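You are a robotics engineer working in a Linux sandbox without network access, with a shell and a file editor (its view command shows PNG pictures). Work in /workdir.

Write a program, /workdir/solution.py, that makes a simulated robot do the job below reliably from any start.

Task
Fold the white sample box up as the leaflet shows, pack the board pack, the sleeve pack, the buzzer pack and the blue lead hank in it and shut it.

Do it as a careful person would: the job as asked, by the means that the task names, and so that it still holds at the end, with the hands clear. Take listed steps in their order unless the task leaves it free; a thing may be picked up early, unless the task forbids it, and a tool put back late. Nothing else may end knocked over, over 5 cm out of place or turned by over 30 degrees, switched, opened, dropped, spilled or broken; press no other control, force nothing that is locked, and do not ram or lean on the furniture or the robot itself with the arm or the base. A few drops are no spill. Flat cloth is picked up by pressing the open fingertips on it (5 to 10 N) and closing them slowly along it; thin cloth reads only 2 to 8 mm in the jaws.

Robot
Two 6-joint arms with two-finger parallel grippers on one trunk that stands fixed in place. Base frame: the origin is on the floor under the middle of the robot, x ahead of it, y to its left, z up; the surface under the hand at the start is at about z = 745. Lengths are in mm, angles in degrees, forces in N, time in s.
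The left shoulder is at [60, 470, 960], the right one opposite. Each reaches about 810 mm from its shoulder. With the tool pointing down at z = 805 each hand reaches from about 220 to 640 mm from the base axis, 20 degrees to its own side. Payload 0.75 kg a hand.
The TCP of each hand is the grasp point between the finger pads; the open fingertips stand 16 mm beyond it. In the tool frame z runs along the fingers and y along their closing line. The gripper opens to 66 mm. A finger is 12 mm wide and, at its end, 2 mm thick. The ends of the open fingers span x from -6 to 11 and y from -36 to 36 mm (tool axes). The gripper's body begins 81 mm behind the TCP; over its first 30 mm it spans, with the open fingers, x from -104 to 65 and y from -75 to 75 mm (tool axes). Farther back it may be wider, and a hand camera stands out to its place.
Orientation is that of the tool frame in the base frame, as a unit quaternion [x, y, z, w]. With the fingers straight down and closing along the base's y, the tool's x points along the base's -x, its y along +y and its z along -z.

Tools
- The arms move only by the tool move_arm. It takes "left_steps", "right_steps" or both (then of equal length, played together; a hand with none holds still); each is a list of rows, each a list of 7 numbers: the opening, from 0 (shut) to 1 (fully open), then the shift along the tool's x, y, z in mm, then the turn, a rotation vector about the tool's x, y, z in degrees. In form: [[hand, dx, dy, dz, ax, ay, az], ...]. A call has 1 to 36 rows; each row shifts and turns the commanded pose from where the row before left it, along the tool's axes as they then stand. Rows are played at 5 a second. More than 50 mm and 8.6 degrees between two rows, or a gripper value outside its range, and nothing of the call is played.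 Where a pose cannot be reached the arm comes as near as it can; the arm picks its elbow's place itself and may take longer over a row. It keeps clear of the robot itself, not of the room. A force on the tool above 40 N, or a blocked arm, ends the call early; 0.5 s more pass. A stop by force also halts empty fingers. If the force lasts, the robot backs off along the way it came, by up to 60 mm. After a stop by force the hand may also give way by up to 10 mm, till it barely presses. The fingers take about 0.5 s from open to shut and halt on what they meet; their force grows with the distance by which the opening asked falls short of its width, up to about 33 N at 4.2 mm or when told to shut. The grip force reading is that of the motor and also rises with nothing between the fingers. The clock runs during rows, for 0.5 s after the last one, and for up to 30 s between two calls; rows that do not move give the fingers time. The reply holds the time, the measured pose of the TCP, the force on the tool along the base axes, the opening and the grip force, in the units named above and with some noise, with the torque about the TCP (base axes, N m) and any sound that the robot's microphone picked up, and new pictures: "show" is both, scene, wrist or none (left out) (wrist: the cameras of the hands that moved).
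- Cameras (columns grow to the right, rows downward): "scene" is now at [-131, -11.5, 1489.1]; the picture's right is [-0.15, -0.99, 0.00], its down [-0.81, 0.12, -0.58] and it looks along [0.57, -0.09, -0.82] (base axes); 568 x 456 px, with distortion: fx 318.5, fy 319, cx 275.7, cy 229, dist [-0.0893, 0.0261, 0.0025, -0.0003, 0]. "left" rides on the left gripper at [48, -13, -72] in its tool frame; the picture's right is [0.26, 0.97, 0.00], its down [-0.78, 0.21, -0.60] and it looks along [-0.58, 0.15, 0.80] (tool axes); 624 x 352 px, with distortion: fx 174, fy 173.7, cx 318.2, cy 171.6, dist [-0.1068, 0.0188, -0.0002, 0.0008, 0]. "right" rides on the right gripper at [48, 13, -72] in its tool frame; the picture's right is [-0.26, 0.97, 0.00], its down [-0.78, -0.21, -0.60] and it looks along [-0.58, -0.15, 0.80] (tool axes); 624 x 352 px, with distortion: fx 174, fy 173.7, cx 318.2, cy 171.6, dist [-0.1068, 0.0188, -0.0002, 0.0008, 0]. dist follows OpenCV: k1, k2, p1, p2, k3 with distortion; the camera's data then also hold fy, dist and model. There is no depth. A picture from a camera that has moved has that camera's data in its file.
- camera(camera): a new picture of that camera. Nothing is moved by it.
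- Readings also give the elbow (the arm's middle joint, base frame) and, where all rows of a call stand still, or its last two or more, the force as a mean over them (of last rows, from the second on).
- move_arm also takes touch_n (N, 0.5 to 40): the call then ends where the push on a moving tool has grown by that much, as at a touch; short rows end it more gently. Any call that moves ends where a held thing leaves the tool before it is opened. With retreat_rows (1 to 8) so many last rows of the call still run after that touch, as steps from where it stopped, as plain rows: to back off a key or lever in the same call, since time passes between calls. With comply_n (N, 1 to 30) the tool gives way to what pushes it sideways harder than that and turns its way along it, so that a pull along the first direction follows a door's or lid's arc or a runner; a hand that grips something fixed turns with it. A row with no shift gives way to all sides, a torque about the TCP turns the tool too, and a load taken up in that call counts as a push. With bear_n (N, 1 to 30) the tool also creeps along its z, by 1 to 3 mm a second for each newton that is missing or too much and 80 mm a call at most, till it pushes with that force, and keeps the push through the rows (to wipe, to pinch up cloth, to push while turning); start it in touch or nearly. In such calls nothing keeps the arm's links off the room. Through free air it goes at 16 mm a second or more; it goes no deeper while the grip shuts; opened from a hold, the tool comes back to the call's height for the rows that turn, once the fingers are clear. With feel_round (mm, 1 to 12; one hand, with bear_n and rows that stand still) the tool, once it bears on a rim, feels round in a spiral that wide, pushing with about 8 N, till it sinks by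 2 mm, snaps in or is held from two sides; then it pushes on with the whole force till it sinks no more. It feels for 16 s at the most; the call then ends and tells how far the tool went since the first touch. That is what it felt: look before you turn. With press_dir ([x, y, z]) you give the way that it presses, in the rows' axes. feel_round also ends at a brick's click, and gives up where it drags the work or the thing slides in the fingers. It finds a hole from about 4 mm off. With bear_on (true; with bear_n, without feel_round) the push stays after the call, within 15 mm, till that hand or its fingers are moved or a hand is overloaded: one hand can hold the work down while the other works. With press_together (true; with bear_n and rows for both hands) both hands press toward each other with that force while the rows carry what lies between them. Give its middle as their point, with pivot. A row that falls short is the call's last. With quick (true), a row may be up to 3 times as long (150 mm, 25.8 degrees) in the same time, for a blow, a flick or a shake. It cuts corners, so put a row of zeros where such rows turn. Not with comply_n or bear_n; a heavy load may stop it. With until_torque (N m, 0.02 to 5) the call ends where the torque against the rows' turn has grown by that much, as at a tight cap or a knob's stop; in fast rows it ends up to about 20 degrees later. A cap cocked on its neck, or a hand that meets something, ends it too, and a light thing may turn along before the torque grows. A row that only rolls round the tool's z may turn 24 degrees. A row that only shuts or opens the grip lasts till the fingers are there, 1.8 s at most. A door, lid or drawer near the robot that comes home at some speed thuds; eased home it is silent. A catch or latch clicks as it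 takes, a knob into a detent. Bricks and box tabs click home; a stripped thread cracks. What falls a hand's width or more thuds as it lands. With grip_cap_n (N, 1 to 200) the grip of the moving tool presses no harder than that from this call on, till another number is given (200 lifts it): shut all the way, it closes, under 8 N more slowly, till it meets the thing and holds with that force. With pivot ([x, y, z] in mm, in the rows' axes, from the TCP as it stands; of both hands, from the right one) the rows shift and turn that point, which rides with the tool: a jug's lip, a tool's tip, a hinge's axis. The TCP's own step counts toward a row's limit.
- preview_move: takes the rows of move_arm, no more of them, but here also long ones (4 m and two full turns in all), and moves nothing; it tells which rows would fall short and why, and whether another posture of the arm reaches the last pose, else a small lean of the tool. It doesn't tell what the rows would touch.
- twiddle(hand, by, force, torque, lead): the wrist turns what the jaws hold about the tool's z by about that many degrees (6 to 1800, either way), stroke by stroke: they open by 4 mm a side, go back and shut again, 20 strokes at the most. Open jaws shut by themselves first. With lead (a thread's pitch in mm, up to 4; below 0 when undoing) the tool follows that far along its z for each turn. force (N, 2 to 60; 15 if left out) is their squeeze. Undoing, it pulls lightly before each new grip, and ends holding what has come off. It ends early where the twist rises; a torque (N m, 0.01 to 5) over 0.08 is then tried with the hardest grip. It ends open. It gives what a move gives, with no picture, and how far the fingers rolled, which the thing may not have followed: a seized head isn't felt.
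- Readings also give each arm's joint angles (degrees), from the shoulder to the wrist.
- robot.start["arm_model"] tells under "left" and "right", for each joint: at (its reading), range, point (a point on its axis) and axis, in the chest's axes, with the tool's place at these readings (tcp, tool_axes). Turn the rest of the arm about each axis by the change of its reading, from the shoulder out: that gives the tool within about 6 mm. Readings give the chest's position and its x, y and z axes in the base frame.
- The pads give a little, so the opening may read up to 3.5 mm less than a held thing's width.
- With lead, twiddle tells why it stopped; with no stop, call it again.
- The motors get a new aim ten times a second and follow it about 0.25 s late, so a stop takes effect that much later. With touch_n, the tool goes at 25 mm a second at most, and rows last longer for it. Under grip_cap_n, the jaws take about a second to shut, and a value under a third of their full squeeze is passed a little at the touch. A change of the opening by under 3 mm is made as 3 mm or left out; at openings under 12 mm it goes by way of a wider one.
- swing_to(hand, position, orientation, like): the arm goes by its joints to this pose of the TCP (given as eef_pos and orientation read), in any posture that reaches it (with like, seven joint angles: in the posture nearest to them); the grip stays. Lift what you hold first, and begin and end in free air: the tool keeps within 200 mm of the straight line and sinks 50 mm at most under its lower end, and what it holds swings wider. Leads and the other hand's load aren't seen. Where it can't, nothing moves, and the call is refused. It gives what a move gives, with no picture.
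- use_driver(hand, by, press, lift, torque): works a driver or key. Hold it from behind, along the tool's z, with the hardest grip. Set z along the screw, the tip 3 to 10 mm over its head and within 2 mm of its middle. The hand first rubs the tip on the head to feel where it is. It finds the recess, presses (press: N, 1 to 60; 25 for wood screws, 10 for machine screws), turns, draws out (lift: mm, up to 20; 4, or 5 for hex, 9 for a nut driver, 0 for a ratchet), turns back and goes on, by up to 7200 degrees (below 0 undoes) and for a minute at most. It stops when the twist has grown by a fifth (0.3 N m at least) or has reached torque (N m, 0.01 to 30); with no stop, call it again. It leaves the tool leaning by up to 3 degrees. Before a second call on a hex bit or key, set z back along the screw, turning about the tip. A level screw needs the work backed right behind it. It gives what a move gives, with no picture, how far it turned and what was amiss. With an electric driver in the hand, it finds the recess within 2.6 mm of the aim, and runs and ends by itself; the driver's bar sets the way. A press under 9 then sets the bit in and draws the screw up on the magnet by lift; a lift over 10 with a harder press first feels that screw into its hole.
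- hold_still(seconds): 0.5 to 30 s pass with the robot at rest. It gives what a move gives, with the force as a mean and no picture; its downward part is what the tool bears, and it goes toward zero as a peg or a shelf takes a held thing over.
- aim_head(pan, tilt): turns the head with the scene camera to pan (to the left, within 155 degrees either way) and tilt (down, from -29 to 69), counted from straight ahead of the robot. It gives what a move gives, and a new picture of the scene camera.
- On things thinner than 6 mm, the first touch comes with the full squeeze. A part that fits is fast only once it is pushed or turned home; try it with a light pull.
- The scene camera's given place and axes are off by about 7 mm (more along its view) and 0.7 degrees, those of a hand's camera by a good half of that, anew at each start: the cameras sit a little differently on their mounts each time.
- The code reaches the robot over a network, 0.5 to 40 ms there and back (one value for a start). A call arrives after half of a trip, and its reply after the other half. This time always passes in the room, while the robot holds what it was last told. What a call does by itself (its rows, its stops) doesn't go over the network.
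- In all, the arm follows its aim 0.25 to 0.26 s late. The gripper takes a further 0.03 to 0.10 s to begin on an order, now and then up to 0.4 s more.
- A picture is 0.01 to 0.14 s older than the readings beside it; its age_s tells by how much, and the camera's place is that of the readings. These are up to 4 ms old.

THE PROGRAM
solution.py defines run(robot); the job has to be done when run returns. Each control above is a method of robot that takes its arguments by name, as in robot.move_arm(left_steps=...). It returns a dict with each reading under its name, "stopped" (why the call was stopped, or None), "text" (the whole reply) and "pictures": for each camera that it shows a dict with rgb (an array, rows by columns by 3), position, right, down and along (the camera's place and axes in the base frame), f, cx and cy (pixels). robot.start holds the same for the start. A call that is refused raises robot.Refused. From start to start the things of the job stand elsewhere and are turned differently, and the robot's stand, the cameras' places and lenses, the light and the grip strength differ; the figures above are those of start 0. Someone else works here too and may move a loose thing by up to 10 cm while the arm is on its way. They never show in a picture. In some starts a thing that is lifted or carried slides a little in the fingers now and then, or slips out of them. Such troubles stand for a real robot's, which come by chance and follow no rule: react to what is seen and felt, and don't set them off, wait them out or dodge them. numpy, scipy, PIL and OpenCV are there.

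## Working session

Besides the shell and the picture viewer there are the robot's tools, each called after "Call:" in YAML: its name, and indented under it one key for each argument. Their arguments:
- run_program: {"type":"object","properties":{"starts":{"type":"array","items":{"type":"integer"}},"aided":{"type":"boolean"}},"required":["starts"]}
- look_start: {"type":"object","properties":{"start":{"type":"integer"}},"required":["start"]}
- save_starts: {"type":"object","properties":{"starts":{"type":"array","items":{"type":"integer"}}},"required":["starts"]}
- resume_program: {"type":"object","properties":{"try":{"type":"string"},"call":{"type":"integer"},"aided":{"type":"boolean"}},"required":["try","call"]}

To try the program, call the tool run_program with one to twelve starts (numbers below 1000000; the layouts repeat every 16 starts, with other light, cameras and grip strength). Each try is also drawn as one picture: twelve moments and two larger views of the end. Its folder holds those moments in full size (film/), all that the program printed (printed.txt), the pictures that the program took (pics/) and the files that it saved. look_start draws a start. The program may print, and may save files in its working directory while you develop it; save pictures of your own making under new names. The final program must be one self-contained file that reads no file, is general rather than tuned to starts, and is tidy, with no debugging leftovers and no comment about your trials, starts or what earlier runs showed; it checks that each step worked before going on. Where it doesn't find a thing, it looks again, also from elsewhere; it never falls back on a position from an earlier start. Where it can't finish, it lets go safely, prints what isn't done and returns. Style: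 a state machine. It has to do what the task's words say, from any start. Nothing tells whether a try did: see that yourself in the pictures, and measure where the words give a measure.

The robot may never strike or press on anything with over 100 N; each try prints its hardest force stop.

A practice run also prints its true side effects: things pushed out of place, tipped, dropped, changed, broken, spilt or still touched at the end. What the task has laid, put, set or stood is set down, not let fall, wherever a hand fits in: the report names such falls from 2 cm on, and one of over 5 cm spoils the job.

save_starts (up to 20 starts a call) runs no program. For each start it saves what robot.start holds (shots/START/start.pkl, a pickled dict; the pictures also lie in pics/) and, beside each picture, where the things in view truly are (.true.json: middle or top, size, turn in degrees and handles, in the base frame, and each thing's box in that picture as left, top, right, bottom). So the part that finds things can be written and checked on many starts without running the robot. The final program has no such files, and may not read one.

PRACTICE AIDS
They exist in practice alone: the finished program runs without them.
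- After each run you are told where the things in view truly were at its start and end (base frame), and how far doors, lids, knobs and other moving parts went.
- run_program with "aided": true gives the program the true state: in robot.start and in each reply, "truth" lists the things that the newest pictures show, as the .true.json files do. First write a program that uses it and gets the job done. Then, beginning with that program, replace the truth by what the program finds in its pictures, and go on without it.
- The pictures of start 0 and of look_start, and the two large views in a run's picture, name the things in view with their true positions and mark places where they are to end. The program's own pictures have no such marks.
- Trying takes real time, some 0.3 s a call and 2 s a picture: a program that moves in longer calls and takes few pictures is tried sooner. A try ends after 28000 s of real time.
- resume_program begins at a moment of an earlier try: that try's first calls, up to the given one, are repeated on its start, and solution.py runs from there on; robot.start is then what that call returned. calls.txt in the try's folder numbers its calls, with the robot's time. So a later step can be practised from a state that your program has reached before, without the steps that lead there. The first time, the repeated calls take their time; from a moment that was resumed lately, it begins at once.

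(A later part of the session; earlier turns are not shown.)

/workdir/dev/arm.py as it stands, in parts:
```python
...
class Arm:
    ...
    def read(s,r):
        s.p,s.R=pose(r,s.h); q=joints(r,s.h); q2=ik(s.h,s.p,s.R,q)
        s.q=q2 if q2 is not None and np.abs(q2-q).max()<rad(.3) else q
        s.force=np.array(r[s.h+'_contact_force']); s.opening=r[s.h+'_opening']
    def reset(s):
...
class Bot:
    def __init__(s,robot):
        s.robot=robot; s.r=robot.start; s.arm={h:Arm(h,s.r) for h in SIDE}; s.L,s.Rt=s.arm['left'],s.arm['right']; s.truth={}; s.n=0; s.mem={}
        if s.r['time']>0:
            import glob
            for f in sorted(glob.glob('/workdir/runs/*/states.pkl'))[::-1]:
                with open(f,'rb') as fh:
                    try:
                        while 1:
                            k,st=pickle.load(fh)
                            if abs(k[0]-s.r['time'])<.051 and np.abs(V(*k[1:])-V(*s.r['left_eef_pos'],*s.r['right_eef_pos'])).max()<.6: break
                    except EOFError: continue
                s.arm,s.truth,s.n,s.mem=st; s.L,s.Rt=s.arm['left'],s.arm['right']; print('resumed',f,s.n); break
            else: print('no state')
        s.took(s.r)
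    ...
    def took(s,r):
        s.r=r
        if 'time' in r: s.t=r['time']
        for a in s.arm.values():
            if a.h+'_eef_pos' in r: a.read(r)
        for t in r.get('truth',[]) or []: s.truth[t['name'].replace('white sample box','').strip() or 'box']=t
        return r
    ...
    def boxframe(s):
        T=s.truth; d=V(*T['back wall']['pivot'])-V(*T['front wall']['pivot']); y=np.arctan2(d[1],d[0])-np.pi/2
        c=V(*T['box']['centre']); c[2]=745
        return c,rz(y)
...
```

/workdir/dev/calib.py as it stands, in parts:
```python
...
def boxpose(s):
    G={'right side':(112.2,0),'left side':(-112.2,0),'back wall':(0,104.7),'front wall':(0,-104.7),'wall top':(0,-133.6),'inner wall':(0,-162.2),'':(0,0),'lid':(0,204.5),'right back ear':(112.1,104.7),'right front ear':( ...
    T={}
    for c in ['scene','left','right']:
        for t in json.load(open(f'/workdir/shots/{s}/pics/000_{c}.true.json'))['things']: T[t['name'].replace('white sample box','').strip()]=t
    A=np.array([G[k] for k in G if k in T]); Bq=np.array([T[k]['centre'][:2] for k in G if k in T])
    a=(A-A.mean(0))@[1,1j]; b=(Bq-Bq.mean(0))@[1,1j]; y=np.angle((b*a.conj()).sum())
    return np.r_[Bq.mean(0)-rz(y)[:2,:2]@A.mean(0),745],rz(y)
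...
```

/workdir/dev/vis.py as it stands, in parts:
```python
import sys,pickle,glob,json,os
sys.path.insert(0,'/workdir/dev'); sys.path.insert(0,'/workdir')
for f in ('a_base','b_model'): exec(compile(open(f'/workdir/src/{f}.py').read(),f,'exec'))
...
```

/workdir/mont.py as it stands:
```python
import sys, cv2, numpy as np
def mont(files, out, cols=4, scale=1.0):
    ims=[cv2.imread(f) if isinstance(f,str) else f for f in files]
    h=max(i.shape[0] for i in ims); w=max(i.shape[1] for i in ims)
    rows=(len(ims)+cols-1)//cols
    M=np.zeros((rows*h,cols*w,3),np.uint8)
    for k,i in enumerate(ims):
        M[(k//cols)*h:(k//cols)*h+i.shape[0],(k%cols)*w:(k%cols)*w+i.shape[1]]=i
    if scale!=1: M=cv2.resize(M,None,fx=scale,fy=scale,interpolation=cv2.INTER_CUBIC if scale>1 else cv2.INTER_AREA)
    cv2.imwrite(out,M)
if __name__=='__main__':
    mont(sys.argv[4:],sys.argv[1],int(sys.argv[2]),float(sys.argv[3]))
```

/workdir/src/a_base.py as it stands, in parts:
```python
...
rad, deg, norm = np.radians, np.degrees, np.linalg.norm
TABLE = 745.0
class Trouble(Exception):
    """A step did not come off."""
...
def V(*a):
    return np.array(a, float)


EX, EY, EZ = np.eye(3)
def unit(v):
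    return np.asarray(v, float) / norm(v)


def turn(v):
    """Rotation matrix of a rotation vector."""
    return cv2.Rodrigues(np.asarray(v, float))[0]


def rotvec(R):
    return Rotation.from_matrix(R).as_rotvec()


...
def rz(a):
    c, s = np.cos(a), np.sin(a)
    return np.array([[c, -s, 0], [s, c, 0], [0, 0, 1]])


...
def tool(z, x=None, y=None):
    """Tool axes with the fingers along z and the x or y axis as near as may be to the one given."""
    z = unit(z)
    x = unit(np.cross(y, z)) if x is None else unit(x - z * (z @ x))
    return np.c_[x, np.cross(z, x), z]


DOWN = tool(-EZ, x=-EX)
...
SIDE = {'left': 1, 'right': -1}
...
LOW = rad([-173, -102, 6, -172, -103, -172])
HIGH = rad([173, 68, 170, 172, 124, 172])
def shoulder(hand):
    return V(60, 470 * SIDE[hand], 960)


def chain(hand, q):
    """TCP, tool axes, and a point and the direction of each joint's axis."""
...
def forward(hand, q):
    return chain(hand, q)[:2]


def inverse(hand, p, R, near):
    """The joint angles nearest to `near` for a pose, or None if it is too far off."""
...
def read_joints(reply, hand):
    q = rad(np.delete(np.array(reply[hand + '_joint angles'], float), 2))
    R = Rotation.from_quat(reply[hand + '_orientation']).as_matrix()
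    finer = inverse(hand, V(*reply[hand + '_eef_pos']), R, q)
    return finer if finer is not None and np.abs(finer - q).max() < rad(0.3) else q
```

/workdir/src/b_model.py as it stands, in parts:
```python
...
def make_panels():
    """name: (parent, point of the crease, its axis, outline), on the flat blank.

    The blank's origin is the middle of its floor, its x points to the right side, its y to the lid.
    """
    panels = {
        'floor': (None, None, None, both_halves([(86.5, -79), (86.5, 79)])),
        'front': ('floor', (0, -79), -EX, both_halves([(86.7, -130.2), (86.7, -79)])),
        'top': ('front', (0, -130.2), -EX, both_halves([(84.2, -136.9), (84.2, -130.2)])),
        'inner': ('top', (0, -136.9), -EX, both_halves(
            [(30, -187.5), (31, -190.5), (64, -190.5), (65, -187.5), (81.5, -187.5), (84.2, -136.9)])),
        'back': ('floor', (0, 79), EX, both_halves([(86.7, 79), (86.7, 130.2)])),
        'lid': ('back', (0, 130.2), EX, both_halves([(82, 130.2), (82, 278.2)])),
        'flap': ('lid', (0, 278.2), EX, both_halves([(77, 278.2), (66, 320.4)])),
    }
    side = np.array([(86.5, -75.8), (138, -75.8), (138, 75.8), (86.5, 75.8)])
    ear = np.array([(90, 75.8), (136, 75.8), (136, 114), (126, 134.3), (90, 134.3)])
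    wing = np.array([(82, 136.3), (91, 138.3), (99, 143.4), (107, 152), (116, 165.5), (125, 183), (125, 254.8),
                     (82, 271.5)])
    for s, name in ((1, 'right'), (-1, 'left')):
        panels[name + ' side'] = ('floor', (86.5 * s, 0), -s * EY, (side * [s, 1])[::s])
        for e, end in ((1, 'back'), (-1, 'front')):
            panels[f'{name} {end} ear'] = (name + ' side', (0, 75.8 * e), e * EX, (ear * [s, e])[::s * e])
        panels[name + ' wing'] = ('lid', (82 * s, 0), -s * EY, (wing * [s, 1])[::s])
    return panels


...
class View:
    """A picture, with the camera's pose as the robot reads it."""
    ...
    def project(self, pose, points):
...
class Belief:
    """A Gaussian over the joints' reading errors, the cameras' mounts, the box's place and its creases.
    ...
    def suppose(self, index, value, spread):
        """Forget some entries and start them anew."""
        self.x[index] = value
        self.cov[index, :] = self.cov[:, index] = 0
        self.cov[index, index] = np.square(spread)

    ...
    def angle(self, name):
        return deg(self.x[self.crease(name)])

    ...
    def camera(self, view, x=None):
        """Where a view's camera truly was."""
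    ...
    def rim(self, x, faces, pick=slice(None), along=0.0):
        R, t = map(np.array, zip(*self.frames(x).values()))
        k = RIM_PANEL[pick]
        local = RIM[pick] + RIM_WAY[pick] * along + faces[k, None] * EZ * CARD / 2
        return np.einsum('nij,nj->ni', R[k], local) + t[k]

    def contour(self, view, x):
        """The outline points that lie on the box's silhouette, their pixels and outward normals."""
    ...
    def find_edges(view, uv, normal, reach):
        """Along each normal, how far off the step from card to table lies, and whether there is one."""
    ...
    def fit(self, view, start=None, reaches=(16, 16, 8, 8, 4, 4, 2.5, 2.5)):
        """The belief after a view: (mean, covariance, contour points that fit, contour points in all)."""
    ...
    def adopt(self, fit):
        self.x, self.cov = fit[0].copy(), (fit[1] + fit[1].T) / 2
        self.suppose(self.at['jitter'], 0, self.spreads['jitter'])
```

View /workdir/v/a.png

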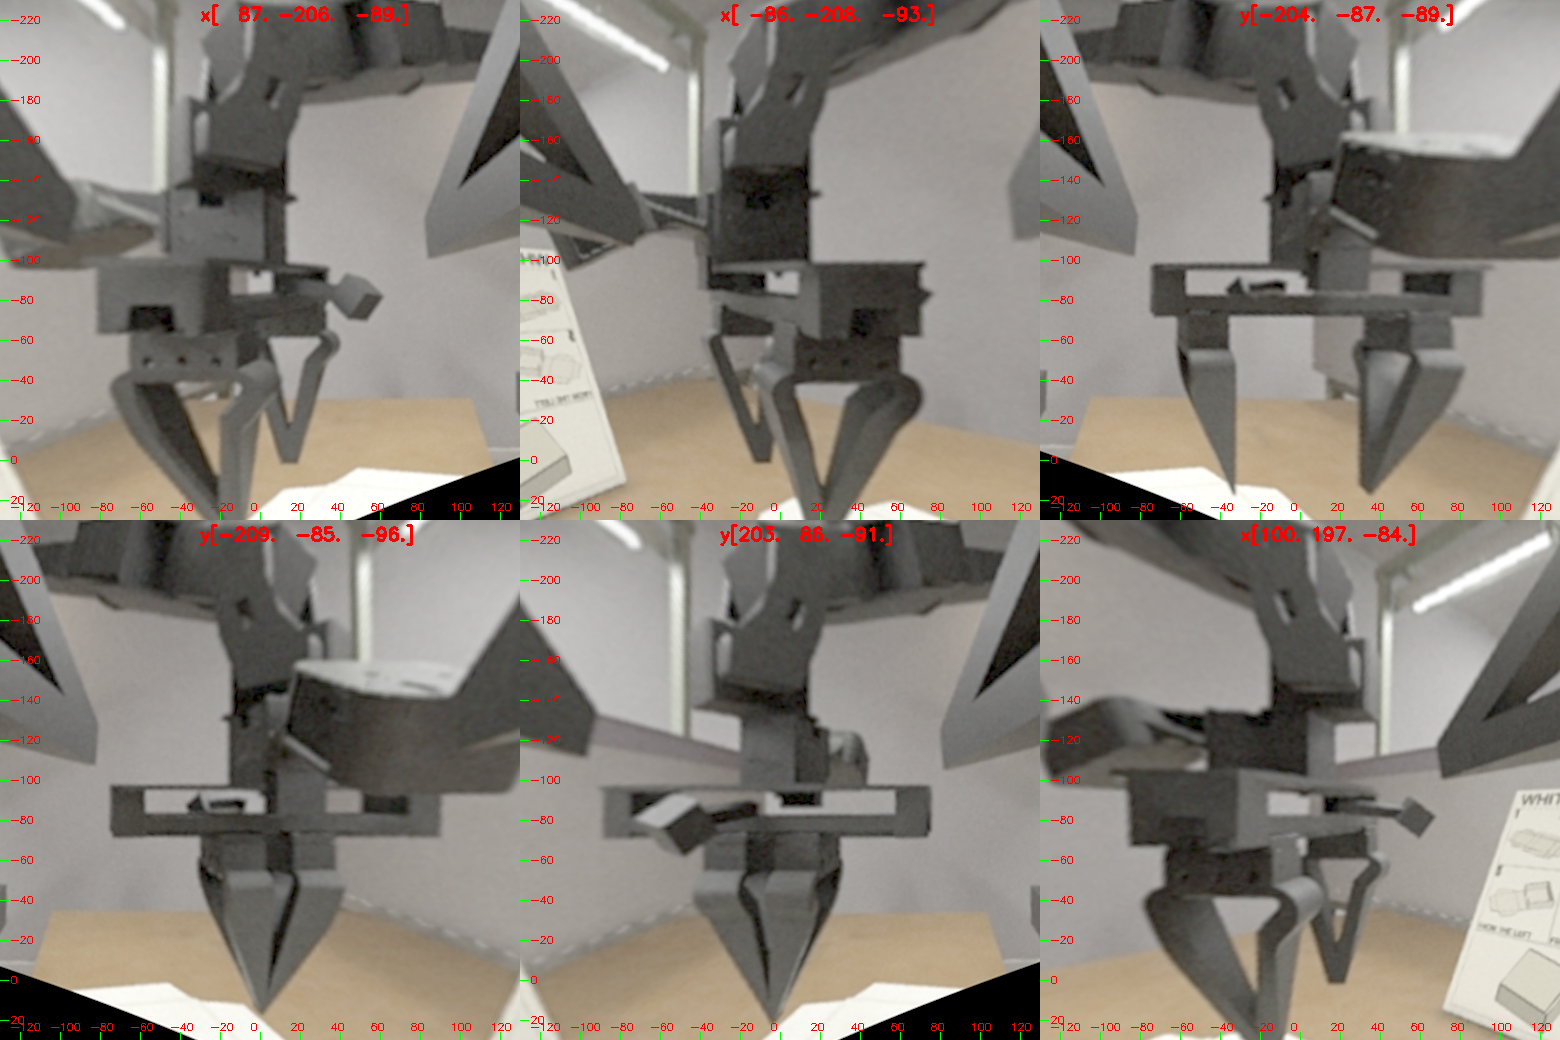

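```bash
cd /workdir; python3 - <<'E'
s=open('src/b_model.py').read()
s=s.replace("""    ear = np.array([(90, 75.8), (136, 75.8), (136, 114), (126, 134.3), (90, 134.3)])
""","")
s=s.replace("""        for e, end in ((1, 'back'), (-1, 'front')):
""","""        for e, end, far in ((1, 'back', 134.3), (-1, 'front', 136.6)):
            ear = np.array([(90, 75.8), (136, 75.8), (136, far - 20.3), (126, far), (90, far)])
""")
open('src/b_model.py','w').write(s)
E
cat > src/c_motion.py <<'E'

# ---------------------------------------------------------------- moving the soft arms

TCP, TIP, JAW = V(0, 0, 0), V(0, 0, 16), 66.0
SAG = rad([0, .114, .101, .124, .327, 0])           # per N m of weight
PLAY = rad([.156, .467, .183, .136, .203, .167])    # by which friction holds a joint back
PLAY_LOADED = rad([0, .08, .069, .175, .021, 0])    # more of it, per N m of weight
STIFFNESS = V(70, 265, 227, 78, 37, 10)             # N m / rad

Way = namedtuple('Way', 'point axes opening push', defaults=(None, None, None))
Step = namedtuple('Step', 'q opening push tip')


class Arm:
    """An arm's state, and the rows that take it along a way in spite of its sag and friction."""

    def __init__(self, hand, belief, reply):
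        self.hand, self.belief = hand, belief
        self.read(reply)
        self.goal = Step(self.q, JAW, np.zeros(3), TCP)
        self.lean, self.command, self.doubt = np.zeros(6), self.aim(self.goal, 0), 1.0

    def read(self, reply):
        self.q = read_joints(reply, self.hand)
        self.opening = reply[self.hand + '_opening']

    def pose(self, q=None):
        return forward(self.hand, (self.q if q is None else q) + self.belief[self.hand + ' joints'])

    def where(self, tip=TIP):
        p, R = self.pose()
        return p + R @ tip

    def lag(self):
        """From where the working point is to where it should be."""
        p, R = self.pose(self.goal.q)
        return p + R @ self.goal.tip - self.where(self.goal.tip)

    def solve(self, point, axes, tip=TIP, near=None):
        """The joint readings that put `tip` at a point, or None."""
        error = self.belief[self.hand + ' joints']
        q = inverse(self.hand, point - axes @ tip, axes, (self.goal.q if near is None else near) + error)
        return None if q is None or (q - error < LOW).any() or (q - error > HIGH).any() else q - error

    def aim(self, step, lean):
        """The pose to command so that the arm comes to rest at a step, pushing as it says."""
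        p, R, points, axes = chain(self.hand, step.q)
        weight = np.zeros(6)
        for mass, centre, n in ((1.0, (points[0] + points[2]) / 2, 2), (0.9, (points[2] + points[3]) / 2, 4),
                                (0.9, points[3] + R[:, 2] * 90, 6)):
            weight[:n] += 9.81e-3 * mass * np.cross(centre - points[:n], -EZ).__mul__(axes[:n]).sum(1)
        load = np.cross(axes, p + R @ step.tip - points) @ step.push * 1e-3
        return forward(self.hand, step.q - SAG * weight + (PLAY + PLAY_LOADED * np.abs(weight)) * lean
                       + load / STIFFNESS)

    def rows(self, steps):
        rows = []
        for step in steps:
            p, R, points, axes = chain(self.hand, step.q)
            harder = np.cross(axes, p + R @ step.tip - points) @ (step.push - self.goal.push) * 1e-3 / STIFFNESS
            self.lean = np.clip(self.lean + (step.q - self.goal.q + harder) / rad(0.06), -1, 1)
            self.goal = step
            (p0, R0), (p1, R1) = self.command, self.aim(step, self.lean)
            shift, twist = R0.T @ (p1 - p0), rotvec(R0.T @ R1)
            k = min(1, 49.5 / (norm(shift) + 1e-9), rad(8.5) / (norm(twist) + 1e-9))
            rows.append(np.r_[step.opening / JAW, k * shift, deg(k * twist)].tolist())
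            self.command = p0 + R0 @ shift * k, R0 @ turn(twist * k)
        return rows

    def learn(self, gain):
        """At rest in free air: infer from where the arm is what command it is following."""
        (p0, R0), (p1, R1) = self.command, self.aim(self.goal._replace(q=self.q), self.lean)
        self.command = p0 + gain * (p1 - p0), R0 @ turn(gain * rotvec(R0.T @ R1))

    def line(self, ways, tip=TIP, pace=20.0, swing=5.0, start=None):
        """Steps along straight lines through the ways; what a way leaves out stays as it was."""
        last, steps = start or self.goal, []
        p, R = self.pose(last.q)
        p = p + R @ tip
        for way in ways:
            point = p if way.point is None else way.point
            axes = R if way.axes is None else way.axes
            opening = last.opening if way.opening is None else way.opening
            push = last.push if way.push is None else way.push * np.ones(3)
            twist, before = rotvec(R.T @ axes), last.push
            n = int(max(1, np.ceil(norm(point - p) / pace - 0.01), np.ceil(deg(norm(twist)) / swing - 0.01)))
            for k in np.arange(1, n + 1) / n:
                q = self.solve(p + (point - p) * k, R @ turn(twist * k), tip, last.q)
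                if q is None or np.abs(q - last.q).max() > rad(40):
                    raise Trouble(f'the {self.hand} arm does not reach {np.round(point)}')
                last = Step(q, opening, before + (push - before) * k, tip)
                steps.append(last)
            p, R = point, axes
        return steps

    def swing(self, q, opening=None, start=None, floor=TABLE):
        """Steps straight through joint space, raised wherever the fingertips would pass under `floor`."""
        last = start or self.goal
        opening = last.opening if opening is None else opening
        poses = [self.pose(last.q + (q - last.q) * k) for k in np.linspace(0, 1, 13)]
        need = [max(norm(b[0] - a[0]) / 36, deg(norm(rotvec(a[1].T @ b[1]))) / 7.2) for a, b in zip(poses, poses[1:])]
        n = int(max(1, np.ceil(12 * max(need)), np.ceil(np.abs(q - last.q).max() / rad(10))))
        floor = min(floor, *[(p + R @ TIP)[2] for p, R in (poses[0], poses[-1])])
        steps = []
        for k in np.arange(1, n + 1) / n:
            between = last.q + (q - last.q) * k
            p, R = self.pose(between)
            raised = self.solve(p + EZ * max(0, floor - (p + R @ TIP)[2]), R, TCP, between)
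            steps.append(Step(between if raised is None else raised, opening, np.zeros(3), TIP))
        return steps


class Rig:
    """Both arms and the cameras."""

    def __init__(self, robot):
        self.robot, self.belief = robot, Belief()
        self.arms = {hand: Arm(hand, self.belief, robot.start) for hand in SIDE}
        self.left, self.right = self.arms.values()
        self.heard = ''

    def play(self, plans, free=False, **options):
        """Play steps, given for one arm or both; `free` says that they end touching nothing."""
        n = max(map(len, plans.values()))
        plans = {arm: steps + steps[-1:] * (n - len(steps)) for arm, steps in plans.items()}
        for i in range(0, n, 36):
            reply = self.robot.move_arm(**{arm.hand + '_steps': arm.rows(steps[i:i + 36])
                                           for arm, steps in plans.items()}, **options)
            for arm in self.arms.values():
                arm.read(reply)
            self.heard += str(reply.get('sound') or '')
            short = [key for key in reply if 'out of reach' in key]
            if reply['stopped'] or short:
                for arm in plans:
                    arm.goal = arm.goal._replace(q=arm.q, push=np.zeros(3))
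                    arm.learn(1)
                    arm.doubt = 1.0
                raise Trouble(f'a move ended early: {reply["stopped"] or reply[short[0]]}')
        for arm in plans if free else ():
            arm.learn(arm.doubt)
            arm.doubt = max(0.3, arm.doubt / (1 + arm.doubt))

    def move(self, arm, *ways, tip=TIP, pace=20.0, swing=5.0, **options):
        self.play({arm: arm.line(ways, tip, pace, swing)}, **options)

    def look(self, name):
        picture = self.robot.camera(camera=name)['pictures'][name]
        return View(name, picture, self.arms[name].q if name in self.arms else None)
E
sed -i 's/np.cross(centre - points\[:n\], -EZ).__mul__(axes\[:n\]).sum(1)/(np.cross(centre - points[:n], -EZ) * axes[:n]).sum(1)/' src/c_motion.py
sed -i '1i from collections import namedtuple\n' src/a_base.py
cat > dev/h.py <<'E'
# dev harness: executes src/*, adds checkpoints and truth printing
import sys,pickle,glob,json,os,time,traceback,types
sys.path.insert(0,'/workdir/dev'); sys.path.insert(0,'/workdir')
for _f in sorted(glob.glob('/workdir/src/*.py')): exec(compile(open(_f).read(),_f,'exec'))
from mont import mont
np.set_printoptions(precision=1,suppress=True,linewidth=220)
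TN={'left side':'ls','right side':'rs','left front ear':'lfe','right front ear':'rfe','left back ear':'lbe','right back ear':'rbe','front wall':'fw','wall top':'top','inner wall':'in','back wall':'bw','lid':'lid','left lid wing':'lw','right lid wing':'rw'}
class Spy:
    """wraps robot: counts calls, keeps the truth"""
    def __init__(s,robot): s._r=robot; s.start=robot.start; s.n=0; s.truth={}; s.Refused=robot.Refused; s.t=0; s.fresh=set(); s.took(robot.start)
    def took(s,r):
        s.last=r; s.t=r.get('time',s.t); s.fresh=set()
        for t in r.get('truth',[]) or []:
            k=t['name'].replace('white sample box','').strip() or 'box'; s.truth[k]=t; s.fresh.add(k)
        if r.get('sound'): print('   SOUND',r['sound'],s.n)
        return r
    def __getattr__(s,k):
        f=getattr(s._r,k)
        def g(**a):
            r=f(**a); s.n+=1; return s.took(r)
        return g
def state(spy,tag=''):
    b=spy.truth.get('box',{})
    print(f'     {tag} box',b.get('centre'),b.get('yaw'),b.get('tilt'),' '.join(f"{TN.get(k,k)}{'' if k in spy.fresh else '?'}={t['now']:.0f}" for k,t in spy.truth.items() if abs(t.get('now',0))>.5))
def truebox(spy):
    G={'right side':(86.5,0),'left side':(-86.5,0),'back wall':(0,79),'front wall':(0,-79),'box':(0,0)}; T=spy.truth
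    ks=[k for k in G if k in spy.fresh]
    if len(ks)<3: ks=[k for k in G if k in T]
    A=np.array([G[k] for k in ks],float); B=np.array([T[k].get('pivot',T[k]['centre'])[:2] for k in ks])
    a=(A-A.mean(0))@[1,1j]; b=(B-B.mean(0))@[1,1j]; y=np.angle((b*a.conj()).sum())
    return np.r_[B.mean(0)-rz(y)[:2,:2]@A.mean(0),y]
def dump(o):
    if isinstance(o,Step): return ('Step',tuple(o))
    return o
def checkpoint(rig,name,extra=None):
    spy=rig.robot; r=spy.hold_still(seconds=.5)
    st=dict(name=name,key=(r['time'],*r['left_eef_pos'],*r['right_eef_pos']),x=rig.belief.x,cov=rig.belief.cov,n=spy.n,truth=spy.truth,extra=extra,
            arms={h:dict(goal=tuple(a.goal),lean=a.lean,command=a.command,doubt=a.doubt) for h,a in rig.arms.items()})
    with open('ck.pkl','ab') as f: pickle.dump(st,f)
    print(f'== checkpoint {name}: call {spy.n} t={r["time"]}')
def restore(rig):
    spy=rig.robot; r=spy.start
    if r['time']==0: return None,None
    key=V(r['time'],*r['left_eef_pos'],*r['right_eef_pos'])
    for f in sorted(glob.glob('/workdir/runs/*/ck.pkl'))[::-1]:
        with open(f,'rb') as fh:
            try:
                while 1:
                    st=pickle.load(fh); d=np.abs(V(*st['key'])-key)
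                    if d[0]<.06 and d[1:].max()<.8: break
            except EOFError: continue
        rig.belief.x[:len(st['x'])]=st['x']; rig.belief.cov[:len(st['x']),:len(st['x'])]=st['cov']; spy.n=st['n']; spy.truth={**st['truth'],**spy.truth}
        for h,a in rig.arms.items():
            d=st['arms'][h]; a.goal=Step(*d['goal']); a.lean,a.command,a.doubt=d['lean'],d['command'],d['doubt']
        print('resumed',f,st['name']); return st['name'],st['extra']
    raise SystemExit('no checkpoint')
def overlay(b,v,x=None,sc=2,full=False):
    x=b.x if x is None else x
    im=cv2.resize(v.rgb[...,::-1],None,fx=sc,fy=sc,interpolation=cv2.INTER_CUBIC)
    faces,pick,uv,n=b.contour(v,x)
    P=lambda p:tuple(int(round(a*sc+(sc-1)/2)) for a in p)
    if full:
        for p in v.project(b.camera(v,x),b.rim(x,faces)): cv2.circle(im,P(p),0,(255,0,0),-1)
    if len(pick):
        off,found=b.find_edges(v,uv,n,2.5)
        for p,o,f in zip(uv,off,found): cv2.circle(im,P(p),1,(0,200,0) if f and abs(o)<1.2 else (0,0,255),-1)
    return im
def loadview(f,q=None):
    c=json.load(open(f[:-3]+'json')); c['rgb']=cv2.imread(f)[...,::-1].copy(); return View(f.split('_')[-1][:-4],c,q)
class Lab(Rig):
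    """experiments in the box frame"""
    def __init__(s,robot):
        super().__init__(Spy(robot)); s.at,s.mem=restore(s); s.mem=s.mem or {}
    def ck(s,name): checkpoint(s,name,s.mem)
    @property
    def M(s): return rz(s.belief['box'][2])
    def W(s,*p): b=s.belief['box']; return V(b[0],b[1],TABLE+b[3])+s.M@V(*p)
    def B(s,p): return s.M.T@(p-s.W(0,0,0))
    def T(s,z,x=None,y=None): return s.M@tool(V(*z),None if x is None else V(*x),None if y is None else V(*y))
    def rep(s,a,msg=''):
        F=V(*s.robot.last.get(a.hand+'_contact_force',[0,0,0]))
        print(f'[{s.robot.n}] {msg} {a.hand[0]} at',s.B(a.where(a.goal.tip)),'lag',s.M.T@a.lag(),'F',F.round(),'o',a.opening,end=' '); state(s.robot)
    def sync(s):
        """take the box's movement from the truth"""
        t=truebox(s.robot)
        if 'tb' in s.mem: s.belief.x[s.belief.at['box'][:3]]+=t-s.mem['tb']
        s.mem['tb']=t
    def best(s,a,point,axes,tip=TIP):
        qs=[a.solve(point,axes,tip,near) for near in (a.goal.q*[1,1,1,0,0,0]+[0,0,0,0,1,0],)]
        if qs[0] is None: raise Trouble(f'no reach {a.hand} {point}')
        return qs[0]
    def travel(s,a,point,axes,tip=TIP,opening=None,height=110):
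        here=a.where(); st=[]
        if here[2]<TABLE+height-5: st=a.line([Way(V(*here[:2],TABLE+height),push=0)])
        top=V(*point[:2],max(point[2],TABLE+height))
        st+=a.swing(s.best(a,top,axes,tip),opening,st[-1] if st else None,TABLE+height)
        st+=a.line([Way(point,axes)],tip,start=st[-1]); s.play({a:st},free=True)
    def park(s,a): s.travel(a,V(330,SIDE[a.hand]*380,1000),DOWN)
    def calib(s,a,views):
        for k,(t,z,x,h) in enumerate(views):
            R=s.T(z,x=x); d=R@unit(V(-.15,0,1)); p=s.W(*t,0)+d*h/d[2]-R@V(48,0,-72)
            s.travel(a,p,R,TCP,JAW,height=60); v=s.look(a.hand); b=s.belief
            fits=[]
            for roll in ((-4,0,4) if k==0 else (0,)):
                x0=b.x.copy(); x0[b.at[a.hand+' joints'][3]]+=rad(roll); fits.append(b.fit(v,x0))
            f=max(fits,key=lambda f:f[2])
            if f[2]>50: b.adopt(f)
            print(a.hand,f[2:],deg(b[a.hand+' joints']),b[a.hand+' mount'][:3],b['box'][[0,1,3]],'lag',a.lag())
def guard(f):
    def run(robot):
        try: f(Lab(robot))
        except Trouble as e: print('TROUBLE',e); traceback.print_exc(limit=-3,file=sys.stdout)
    return run
E
cat > solution.py <<'E'
import sys; sys.path.insert(0,'/workdir/dev')
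from h import *
@guard
def run(S):
    L,R,b=S.left,S.right,S.belief
    t=truebox(S.robot); b.suppose(b.at['box'][:3],t,[1,1,.003]); S.sync(); print(t)
    S.park(R)
    S.calib(L,[((0,0),(0,0,-1),(0,1,0),220),((60,-40),(.3,-.4,-1),(0,-1,0),150),((-70,60),(0,-.5,-1),(1,0,0),150),((60,60),(-.3,-.4,-1),(-1,0,0),150),((0,-100),(.3,-.6,-1),(-1,1,0),140)])
    S.park(L)
    S.calib(R,[((0,-60),(0,.4,-1),(0,-1,0),220),((60,-100),(.3,.5,-1),(0,1,0),150),((-70,-60),(-.2,.5,-1),(1,0,0),150),((60,0),(.3,.8,-1),(-1,0,0),150),((0,-140),(0,0,-1),(-1,-1,0),140)])
    S.ck('calib')
    S.travel(R,S.W(0,-10,12),S.T((0,.7,-1),y=(1,0,0)),opening=40); S.rep(R,'above')
    S.travel(L,S.W(146,10,12),S.T((-.2,-.3,-1),y=(1,0,0)),tip=V(0,33,16),opening=66); S.rep(L,'above')
    S.look('scene'); S.look('left'); S.look('right')
    S.ck('above')
E
OMP_NUM_THREADS=1 python3 -c "
import solution
from h import *
for h,p,z in (('left',(545,130,757),(-.2,-.3,-1)),('right',(397,100,757),(0,.7,-1))):
  for y in (1,-1):
    q=inverse(h,V(*p)-tool(V(*z),y=V(y,0,0))@V(0,33*y*(h=='left'),16),rz(.17)@tool(V(*z),y=V(y,0,0)),V(0,0,0,0,1,0)); print(h,y,None if q is None else deg(q),tool(V(*z),y=V(y,0,0))[:,0])
"
```

```text
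left 1 [ 29.4  54.5  58.9  21.7  66.2 -61.3] [ 0.   1.  -0.3]
left -1 [ 29.4  54.5  58.9  21.7  66.2 118.7] [ 0.  -1.   0.3]
right 1 [ 51.5  62.5  49.3  34.7  48.8 113. ] [-0.   0.8  0.6]
right -1 [ 51.5  62.5  49.3  34.7  48.8 -67. ] [-0.  -0.8 -0.6]
```

```bash
cd /workdir; python3 - <<'E'
s=open('solution.py').read()
s=s.replace("S.W(0,-10,12)","S.W(-30,-10,12)").replace("S.T((-.2,-.3,-1),y=(1,0,0)),tip=V(0,33,16)","S.T((-.2,-.3,-1),y=(-1,0,0)),tip=V(0,-33,16)")
open('solution.py','w').write(s)
E
```

```text
(no output)
```

Call:
run_program:
  starts: [9]
  aided: true

```text
start 9: the program ran to its end; ended at 62 s after 25 calls; force stops 0; side effects: none; picture: runs/012_start9/film.png
truly, at the start (base frame, mm): white sample box middle [397.0, 111.0, 746.0], turned 10.0 degrees; board pack middle [413.0, -224.0, 755.0], turned -66.0 degrees; white sample box inside top [397.0, 112.0, 748.0], turned 10.0 degrees; sleeve pack middle [294.0, -170.0, 754.0], turned -55.0 degrees; buzzer pack middle [607.0, -235.0, 754.0], turned 80.0 degrees; blue lead hank middle [438.0, -137.0, 755.0], turned 149.0 degrees; white sample box left side middle [287.0, 90.0, 746.0], turned to -0.0 degrees (shut 90.0, open 0.0); white sample box left front ear middle [306.0, -13.0, 746.0], turned to -0.0 degrees (shut 90.0, open 0.0); white sample box left back ear middle [268.0, 193.0, 746.0], turned to 0.0 degrees (shut 90.0, open 0.0); white sample box front wall middle [416.0, 8.0, 746.0], turned to -0.0 degrees (shut 90.0, open 0.0); white sample box wall top middle [421.0, -21.0, 746.0], turned to -0.0 degrees (shut 90.0, open 0.0); white sample box inner wall middle [426.0, -49.0, 746.0], turned to -0.0 degrees (shut 90.0, open 0.0); white sample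 box back wall middle [378.0, 214.0, 746.0], turned to -0.0 degrees (shut 90.0, open 0.0); white sample box right side middle [507.0, 131.0, 746.0], turned to -0.0 degrees (shut 90.0, open 0.0); white sample box left lid wing middle [260.0, 296.0, 746.0], turned to 0.0 degrees (shut 90.0, open 0.0); white sample box right front ear middle [526.0, 28.0, 746.0], turned to -0.0 degrees (shut 90.0, open 0.0)
truly, at the end (base frame, mm): white sample box middle [397.0, 111.0, 746.0], turned 10.0 degrees; board pack middle [413.0, -224.0, 755.0], turned -66.0 degrees; white sample box inside top [397.0, 112.0, 748.0], turned 10.0 degrees; sleeve pack middle [294.0, -170.0, 754.0], turned -55.0 degrees; buzzer pack middle [607.0, -235.0, 754.0], turned 80.0 degrees; blue lead hank middle [438.0, -137.0, 755.0], turned 149.0 degrees; white sample box wall top middle [421.0, -21.0, 746.0], turned to -0.0 degrees (shut 90.0, open 0.0); white sample box front wall middle [416.0, 8.0, 746.0], turned to -0.0 degrees (shut 90.0, open 0.0); white sample box inner wall middle [426.0, -49.0, 746.0], turned to -0.0 degrees (shut 90.0, open 0.0); white sample box right front ear middle [526.0, 28.0, 746.0], turned to -0.0 degrees (shut 90.0, open 0.0); white sample box left front ear middle [306.0, -13.0, 746.0], turned to -0.0 degrees (shut 90.0, open 0.0); white sample box right side middle [507.0, 131.0, 746.0], turned to -0.0 degrees (shut 90.0, open 0.0); white sample box left side middle [287.0, 90.0, 746.0], turned to -0.0 degrees (shut 90.0, open 0.0); white sample box back wall middle [378.0, 214.0, 746.0], turned to -0.0 degrees (shut 90.0, open 0.0); white sample box right back ear middle [488.0, 234.0, 746.0], turned to 0.0 degrees (shut 90.0, open 0.0); white sample box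 left back ear middle [268.0, 193.0, 746.0], turned to 0.0 degrees (shut 90.0, open 0.0)
truly, parts that move: white sample box left side turns from 90 (shut) to 0 (open) degrees: -0 at the start, -0 to -0 on the way, -0 at the end; white sample box left front ear turns from 90 (shut) to 0 (open) degrees: -0 at the start, -0 to -0 on the way, -0 at the end; white sample box left back ear turns from 90 (shut) to 0 (open) degrees: 0 at the start, 0 to 0 on the way, 0 at the end; white sample box front wall turns from 90 (shut) to 0 (open) degrees: -0 at the start, -0 to -0 on the way, -0 at the end; white sample box wall top turns from 90 (shut) to 0 (open) degrees: -0 at the start, -0 to -0 on the way, -0 at the end; white sample box inner wall turns from 90 (shut) to 0 (open) degrees: -0 at the start, -0 to -0 on the way, -0 at the end; white sample box back wall turns from 90 (shut) to 0 (open) degrees: -0 at the start, -0 to -0 on the way, -0 at the end; white sample box right side turns from 90 (shut) to 0 (open) degrees: -0 at the start, -0 to -0 on the way, -0 at the end
[397.  110.8   0.2]
left (133, 192) [ 0.6  0.1 -0.1 -1.8  0.8  1. ] [-0.4  2.5  0.9] [396.9 111.   -0. ] lag [ 0.6 -0.9  4.4]
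left (114, 193) [ 0.3  0.2 -0.4 -1.8  1.2  0.8] [-2.5  2.1  2. ] [396.8 111.1  -0. ] lag [-0.7  0.7 -1.7]
left (120, 172) [ 0.4  0.4 -0.3 -1.9  0.9  0.9] [-2.8  2.8  0.1] [396.4 111.2   0. ] lag [-3.1  0.4  1. ]
left (76, 161) [ 0.4  0.4 -0.3 -1.8  0.9  0.9] [-2.8  3.4  0. ] [396.  111.4   0. ] lag [-0.3  1.3 -0.5]
left (117, 141) [ 0.3  0.4 -0.2 -1.8  0.9  0.8] [-3.   3.5  0.3] [395.8 111.7  -0. ] lag [ 0.3 -0.6 -0. ]
right (196, 291) [ 1.4  0.5 -0.  -2.7 -1.5  1.4] [0.2 0.8 4.1] [395.7 111.5  -0. ] lag [-0.8 -1.7  1.4]
right (83, 128) [ 1.2  0.5  0.2 -2.8 -1.5  1.2] [1.4 3.  5.5] [395.9 111.7  -0. ] lag [-1.1 -0.7  1.5]
right (133, 195) [ 1.1  0.2  0.3 -2.6 -1.4  1.1] [1.  2.2 8. ] [396.1 111.8  -0. ] lag [-0.5 -1.8 -1.4]
right (111, 169) [ 1.   0.1  0.4 -2.7 -1.4  1.1] [1.2 2.  8.4] [396.1 111.6  -0.1] lag [-2.2 -1.6  0.6]
right (134, 219) [ 0.9  0.1  0.2 -2.6 -1.1  0.9] [1.2 1.2 9.2] [396.6 112.   -0.1] lag [-0.2  0.4  1.6]
== checkpoint calib: call 25 t=61.8
TROUBLE the right arm does not reach [437.  -5. 855.]
Traceback (most recent call last):
  File "solution.py", line 12, in run
    S.travel(R,S.W(-30,-10,12),S.T((0,.7,-1),y=(1,0,0)),opening=40); S.rep(R,'above')
    ~~~~~~~~^^^^^^^^^^^^^^^^^^^^^^^^^^^^^^^^^^^^^^^^^^^^^^^^^^^^^^^
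  File "/workdir/dev/h.py", line 94, in travel
    if here[2]<TABLE+height-5: st=a.line([Way(V(*here[:2],TABLE+height),push=0)])
                                  ~~~~~~^^^^^^^^^^^^^^^^^^^^^^^^^^^^^^^^^^^^^^^^^
  File "/workdir/src/c_motion.py", line 90, in line
    raise Trouble(f'the {self.hand} arm does not reach {np.round(point)}')
h.Trouble: the right arm does not reach [437.  -5. 855.]
```

```bash
cd /workdir; python3 - <<'E'
s=open('src/c_motion.py').read()
s=s.replace('''    def aim(self, step, lean):''','''    def eased(self, point, axes, tip=TIP):
        """The axes, leant away from the shoulder as little as brings the point within easy reach."""
        across = unit(np.cross(point - shoulder(self.hand), EZ))
        for lean in rad(np.arange(0, 80, 3)):
            R = turn(across * lean) @ axes
            q = self.solve(point, R, tip, READY)
            if q is not None and q[2] > rad(30) and q[1] < rad(65):
                return R
        raise Trouble(f'the {self.hand} arm does not reach {np.round(point)}')

    def aim(self, step, lean):''')
s=s.replace("Way = namedtuple","READY = rad([45, 20, 80, 0, 70, 0])\n\nWay = namedtuple")
open('src/c_motion.py','w').write(s)
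s=open('dev/h.py').read()
s=s.replace("st=a.line([Way(V(*here[:2],TABLE+height),push=0)])","up=V(*here[:2],TABLE+height); st=a.line([Way(up,a.eased(up,a.pose()[1]),push=0)])")
s=s.replace("S.best(a,top,axes,tip)","XX").replace("s.best(a,top,axes,tip)","s.best(a,top,a.eased(top,axes,tip),tip)")
open('dev/h.py','w').write(s)
E
cat > solution.py <<'E'
import sys; sys.path.insert(0,'/workdir/dev')
from h import *
@guard
def run(S):
    L,R,b=S.left,S.right,S.belief; W=S.W
    S.travel(R,W(-30,-10,12),S.T((0,.7,-1),y=(1,0,0)),opening=40); S.rep(R,'above')
    FT=V(0,-33,16)
    S.travel(L,W(148,10,12),S.T((-.2,-.3,-1),y=(-1,0,0)),tip=FT,opening=66); S.rep(L,'above')
    S.move(R,Way(W(-30,-10,6)),Way(push=V(0,0,-10)),pace=4); S.rep(R,'hold')
    S.move(L,Way(W(146,10,2)),Way(push=V(0,0,-2)),tip=FT,pace=4,show='both'); S.rep(L,'down')
    S.ck('down')
    S.move(L,Way(W(138,10,2)),Way(push=S.M@V(-4,0,-1)),tip=FT,pace=3); S.rep(L,'edge')
    for a in (0,5,10,15,20,25,30,35):
        S.move(L,Way(W(86.5+51.5*np.cos(rad(a)),10,2+51.5*np.sin(rad(a))),push=S.M@V(-4,0,0)),tip=FT,pace=3,show='wrist' if a%15==0 else None); S.rep(L,f'a{a}')
    for x in (120,110,100,90,80,76):
        S.move(L,Way(W(x,10,30),push=0),tip=FT,pace=4,show='wrist' if x in(110,76) else None); S.rep(L,f'x{x}')
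    S.move(L,Way(W(105,10,30)),tip=FT,pace=4,show='both'); S.rep(L,'back')
    for t in (1,5,20): S.robot.hold_still(seconds=t); S.rep(L,'wait')
    S.ck('side')
E
```

```text
(no output)
```

Call:
resume_program:
  try: "012_start9"
  call: 25
  aided: true

```text
start 9: the program crashed; ended at 73 s after 2 calls; force stops 0; side effects: none; picture: runs/013_start9/film.png
truly, at the start (base frame, mm): white sample box middle [397.0, 111.0, 746.0], turned 10.0 degrees; board pack middle [413.0, -224.0, 755.0], turned -66.0 degrees; white sample box inside top [397.0, 112.0, 748.0], turned 10.0 degrees; sleeve pack middle [294.0, -170.0, 754.0], turned -55.0 degrees; buzzer pack middle [607.0, -235.0, 754.0], turned 80.0 degrees; blue lead hank middle [438.0, -137.0, 755.0], turned 149.0 degrees; white sample box left side middle [287.0, 90.0, 746.0], turned to -0.0 degrees (shut 90.0, open 0.0); white sample box left front ear middle [306.0, -13.0, 746.0], turned to -0.0 degrees (shut 90.0, open 0.0); white sample box left back ear middle [268.0, 193.0, 746.0], turned to 0.0 degrees (shut 90.0, open 0.0); white sample box front wall middle [416.0, 8.0, 746.0], turned to -0.0 degrees (shut 90.0, open 0.0); white sample box wall top middle [421.0, -21.0, 746.0], turned to -0.0 degrees (shut 90.0, open 0.0); white sample box inner wall middle [426.0, -49.0, 746.0], turned to -0.0 degrees (shut 90.0, open 0.0); white sample box back wall middle [378.0, 214.0, 746.0], turned to -0.0 degrees (shut 90.0, open 0.0); white sample box right side middle [507.0, 131.0, 746.0], turned to -0.0 degrees (shut 90.0, open 0.0); white sample box left lid wing middle [260.0, 296.0, 746.0], turned to 0.0 degrees (shut 90.0, open 0.0); white sample box right front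 ear middle [526.0, 28.0, 746.0], turned to -0.0 degrees (shut 90.0, open 0.0)
truly, at the end (base frame, mm): white sample box middle [397.0, 111.0, 746.0], turned 10.0 degrees; board pack middle [413.0, -224.0, 755.0], turned -66.0 degrees; white sample box inside top [397.0, 112.0, 748.0], turned 10.0 degrees; sleeve pack middle [294.0, -170.0, 754.0], turned -55.0 degrees; buzzer pack middle [607.0, -235.0, 754.0], turned 80.0 degrees; blue lead hank middle [438.0, -137.0, 755.0], turned 149.0 degrees; white sample box right side middle [507.0, 131.0, 746.0], turned to -0.0 degrees (shut 90.0, open 0.0); white sample box left side middle [287.0, 90.0, 746.0], turned to -0.0 degrees (shut 90.0, open 0.0); white sample box front wall middle [416.0, 8.0, 746.0], turned to -0.0 degrees (shut 90.0, open 0.0); white sample box right back ear middle [488.0, 234.0, 746.0], turned to 0.0 degrees (shut 90.0, open 0.0); white sample box left front ear middle [306.0, -13.0, 746.0], turned to -0.0 degrees (shut 90.0, open 0.0); white sample box right front ear middle [526.0, 28.0, 746.0], turned to -0.0 degrees (shut 90.0, open 0.0); white sample box wall top middle [421.0, -21.0, 746.0], turned to -0.0 degrees (shut 90.0, open 0.0); white sample box back wall middle [378.0, 214.0, 746.0], turned to -0.0 degrees (shut 90.0, open 0.0); white sample box left back ear middle [268.0, 193.0, 746.0], turned to 0.0 degrees (shut 90.0, open 0.0); white sample box inner wall middle [426.0, -49.0, 746.0], turned to -0.0 degrees (shut 90.0, open 0.0)
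truly, parts that move: white sample box left side turns from 90 (shut) to 0 (open) degrees: -0 at the start, -0 to -0 on the way, -0 at the end; white sample box left front ear turns from 90 (shut) to 0 (open) degrees: -0 at the start, -0 to -0 on the way, -0 at the end; white sample box left back ear turns from 90 (shut) to 0 (open) degrees: 0 at the start, 0 to 0 on the way, 0 at the end; white sample box front wall turns from 90 (shut) to 0 (open) degrees: -0 at the start, -0 to -0 on the way, -0 at the end; white sample box wall top turns from 90 (shut) to 0 (open) degrees: -0 at the start, -0 to -0 on the way, -0 at the end; white sample box inner wall turns from 90 (shut) to 0 (open) degrees: -0 at the start, -0 to -0 on the way, -0 at the end; white sample box back wall turns from 90 (shut) to 0 (open) degrees: -0 at the start, -0 to -0 on the way, -0 at the end; white sample box right side turns from 90 (shut) to 0 (open) degrees: -0 at the start, -0 to -0 on the way, -0 at the end
resumed /workdir/runs/012_start9/ck.pkl calib
[26] above r at [-33.6 -10.3  11.9] lag [3.6 0.3 0.1] F [-10. -12.   7.] o 40.0       box [397.0, 111.0, 746.0] 10.0 0 
[27] above l at [146.7   8.3  10.6] lag [1.3 1.7 1.4] F [ 3. -1.  5.] o 65.9       box [397.0, 111.0, 746.0] 10.0 0 
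Traceback (most recent call last):
  File "/workdir/dev/h.py", line 111, in run
    try: f(Lab(robot))
         ~^^^^^^^^^^^^
  File "solution.py", line 9, in run
    S.move(R,Way(W(-30,-10,6)),Way(push=V(0,0,-10)),pace=4); S.rep(R,'hold')
                               ~~~^^^^^^^^^^^^^^^^^
TypeError: Way.__new__() missing 1 required positional argument: 'point'
```

```bash
cd /workdir; sed -i "s/defaults=(None, None, None))/defaults=(None,) * 4)/" src/c_motion.py
```

```text
(no output)
```

Call:
resume_program:
  try: "012_start9"
  call: 25
  aided: true

```text
start 9: the program crashed; ended at 78 s after 8 calls; force stops 0; side effects: kit box is still touched; picture: runs/014_start9/film.png
truly, at the start (base frame, mm): white sample box middle [397.0, 111.0, 746.0], turned 10.0 degrees; board pack middle [413.0, -224.0, 755.0], turned -66.0 degrees; white sample box inside top [397.0, 112.0, 748.0], turned 10.0 degrees; sleeve pack middle [294.0, -170.0, 754.0], turned -55.0 degrees; buzzer pack middle [607.0, -235.0, 754.0], turned 80.0 degrees; blue lead hank middle [438.0, -137.0, 755.0], turned 149.0 degrees; white sample box left side middle [287.0, 90.0, 746.0], turned to -0.0 degrees (shut 90.0, open 0.0); white sample box left front ear middle [306.0, -13.0, 746.0], turned to -0.0 degrees (shut 90.0, open 0.0); white sample box left back ear middle [268.0, 193.0, 746.0], turned to 0.0 degrees (shut 90.0, open 0.0); white sample box front wall middle [416.0, 8.0, 746.0], turned to -0.0 degrees (shut 90.0, open 0.0); white sample box wall top middle [421.0, -21.0, 746.0], turned to -0.0 degrees (shut 90.0, open 0.0); white sample box inner wall middle [426.0, -49.0, 746.0], turned to -0.0 degrees (shut 90.0, open 0.0); white sample box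 back wall middle [378.0, 214.0, 746.0], turned to -0.0 degrees (shut 90.0, open 0.0); white sample box right side middle [507.0, 131.0, 746.0], turned to -0.0 degrees (shut 90.0, open 0.0); white sample box left lid wing middle [260.0, 296.0, 746.0], turned to 0.0 degrees (shut 90.0, open 0.0); white sample box right front ear middle [526.0, 28.0, 746.0], turned to -0.0 degrees (shut 90.0, open 0.0)
truly, at the end (base frame, mm): white sample box middle [395.0, 110.0, 746.0], turned 11.0 degrees; board pack middle [413.0, -224.0, 755.0], turned -66.0 degrees; white sample box inside top [395.0, 112.0, 748.0], turned 11.0 degrees; sleeve pack middle [294.0, -170.0, 754.0], turned -55.0 degrees; buzzer pack middle [607.0, -235.0, 754.0], turned 80.0 degrees; blue lead hank middle [438.0, -137.0, 755.0], turned 149.0 degrees; white sample box right side middle [505.0, 131.0, 746.0], turned to 0.0 degrees (shut 90.0, open 0.0); white sample box left side middle [285.0, 89.0, 747.0], turned to 0.0 degrees (shut 90.0, open 0.0); white sample box front wall middle [415.0, 8.0, 746.0], turned to 0.0 degrees (shut 90.0, open 0.0); white sample box right back ear middle [485.0, 234.0, 747.0], turned to 0.0 degrees (shut 90.0, open 0.0); white sample box right front ear middle [525.0, 28.0, 747.0], turned to 0.0 degrees (shut 90.0, open 0.0); white sample box left front ear middle [305.0, -14.0, 747.0], turned to 0.0 degrees (shut 90.0, open 0.0); white sample box wall top middle [420.0, -21.0, 747.0], turned to -0.0 degrees (shut 90.0, open 0.0); white sample box back wall middle [375.0, 213.0, 746.0], turned to 0.0 degrees (shut 90.0, open 0.0); white sample box left back ear middle [265.0, 192.0, 747.0], turned to 0.0 degrees (shut 90.0, open 0.0); white sample box inner wall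 middle [425.0, -49.0, 747.0], turned to -0.0 degrees (shut 90.0, open 0.0)
truly, parts that move: white sample box left side turns from 90 (shut) to 0 (open) degrees: -0 at the start, -0 to -0 on the way, 0 at the end; white sample box left front ear turns from 90 (shut) to 0 (open) degrees: -0 at the start, -0 to -0 on the way, 0 at the end; white sample box left back ear turns from 90 (shut) to 0 (open) degrees: 0 at the start, 0 to 0 on the way, 0 at the end; white sample box front wall turns from 90 (shut) to 0 (open) degrees: -0 at the start, -0 to -0 on the way, 0 at the end; white sample box wall top turns from 90 (shut) to 0 (open) degrees: -0 at the start, -0 to -0 on the way, -0 at the end; white sample box inner wall turns from 90 (shut) to 0 (open) degrees: -0 at the start, -0 to -0 on the way, -0 at the end; white sample box back wall turns from 90 (shut) to 0 (open) degrees: -0 at the start, -0 to -0 on the way, 0 at the end; white sample box right side turns from 90 (shut) to 0 (open) degrees: -0 at the start, -0 to -0 on the way, 0 at the end
resumed /workdir/runs/012_start9/ck.pkl calib
[26] above r at [-31.7  -9.9  14.5] lag [ 1.7 -0.1 -2.5] F [-3. -3.  6.] o 40.0       box [397.0, 111.0, 746.0] 10.0 0 
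[27] above l at [146.6   8.2  10.5] lag [1.4 1.8 1.5] F [ 3. -1.  5.] o 65.9       box [397.0, 111.0, 746.0] 10.0 0 
[28] hold r at [-32.9 -10.9   4.6] lag [2.9 0.9 1.4] F [-1.  0. 13.] o 40.0       box [397.0, 111.0, 746.0] 10.0 0 
[29] down l at [143.6  10.4  -0.2] lag [ 2.4 -0.4  2.2] F [-11.   5.   6.] o 65.9       box [397.0, 111.0, 746.0] 10.0 0 
== checkpoint down: call 30 t=76.2
[31] edge l at [134.5  12.6   0.1] lag [ 3.5 -2.6  1.9] F [17. -3. -7.] o 65.9       box [395.0, 110.0, 746.0] 11.0 0 
[32] a0 l at [122.4   2.    3.5] lag [15.6  8.  -1.5] F [11. -6. -6.] o 65.9       box [395.0, 110.0, 746.0] 11.0 0 
Traceback (most recent call last):
  File "/workdir/dev/h.py", line 111, in run
    try: f(Lab(robot))
         ~^^^^^^^^^^^^
  File "solution.py", line 14, in run
    S.move(L,Way(W(86.5+51.5*np.cos(rad(a)),10,2+51.5*np.sin(rad(a))),push=S.M@V(-4,0,0)),tip=FT,pace=3,show='wrist' if a%15==0 else None); S.rep(L,f'a{a}')
    ~~~~~~^^^^^^^^^^^^^^^^^^^^^^^^^^^^^^^^^^^^^^^^^^^^^^^^^^^^^^^^^^^^^^^^^^^^^^^^^^^^^^^^^^^^^^^^^^^^^^^^^^^^^^^^^^^^^^^^^^^^^^^^^^^^^^^^
  File "/workdir/src/c_motion.py", line 156, in move
    self.play({arm: arm.line(ways, tip, pace, swing)}, **options)
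    ~~~~~~~~~^^^^^^^^^^^^^^^^^^^^^^^^^^^^^^^^^^^^^^^^^^^^^^^^^^^^
  File "/workdir/src/c_motion.py", line 139, in play
    reply = self.robot.move_arm(**{arm.hand + '_steps': arm.rows(steps[i:i + 36])
  File "/workdir/dev/h.py", line 20, in g
    r=f(**a); s.n+=1; return s.took(r)
Refused: show must be both, scene, wrist or none
```

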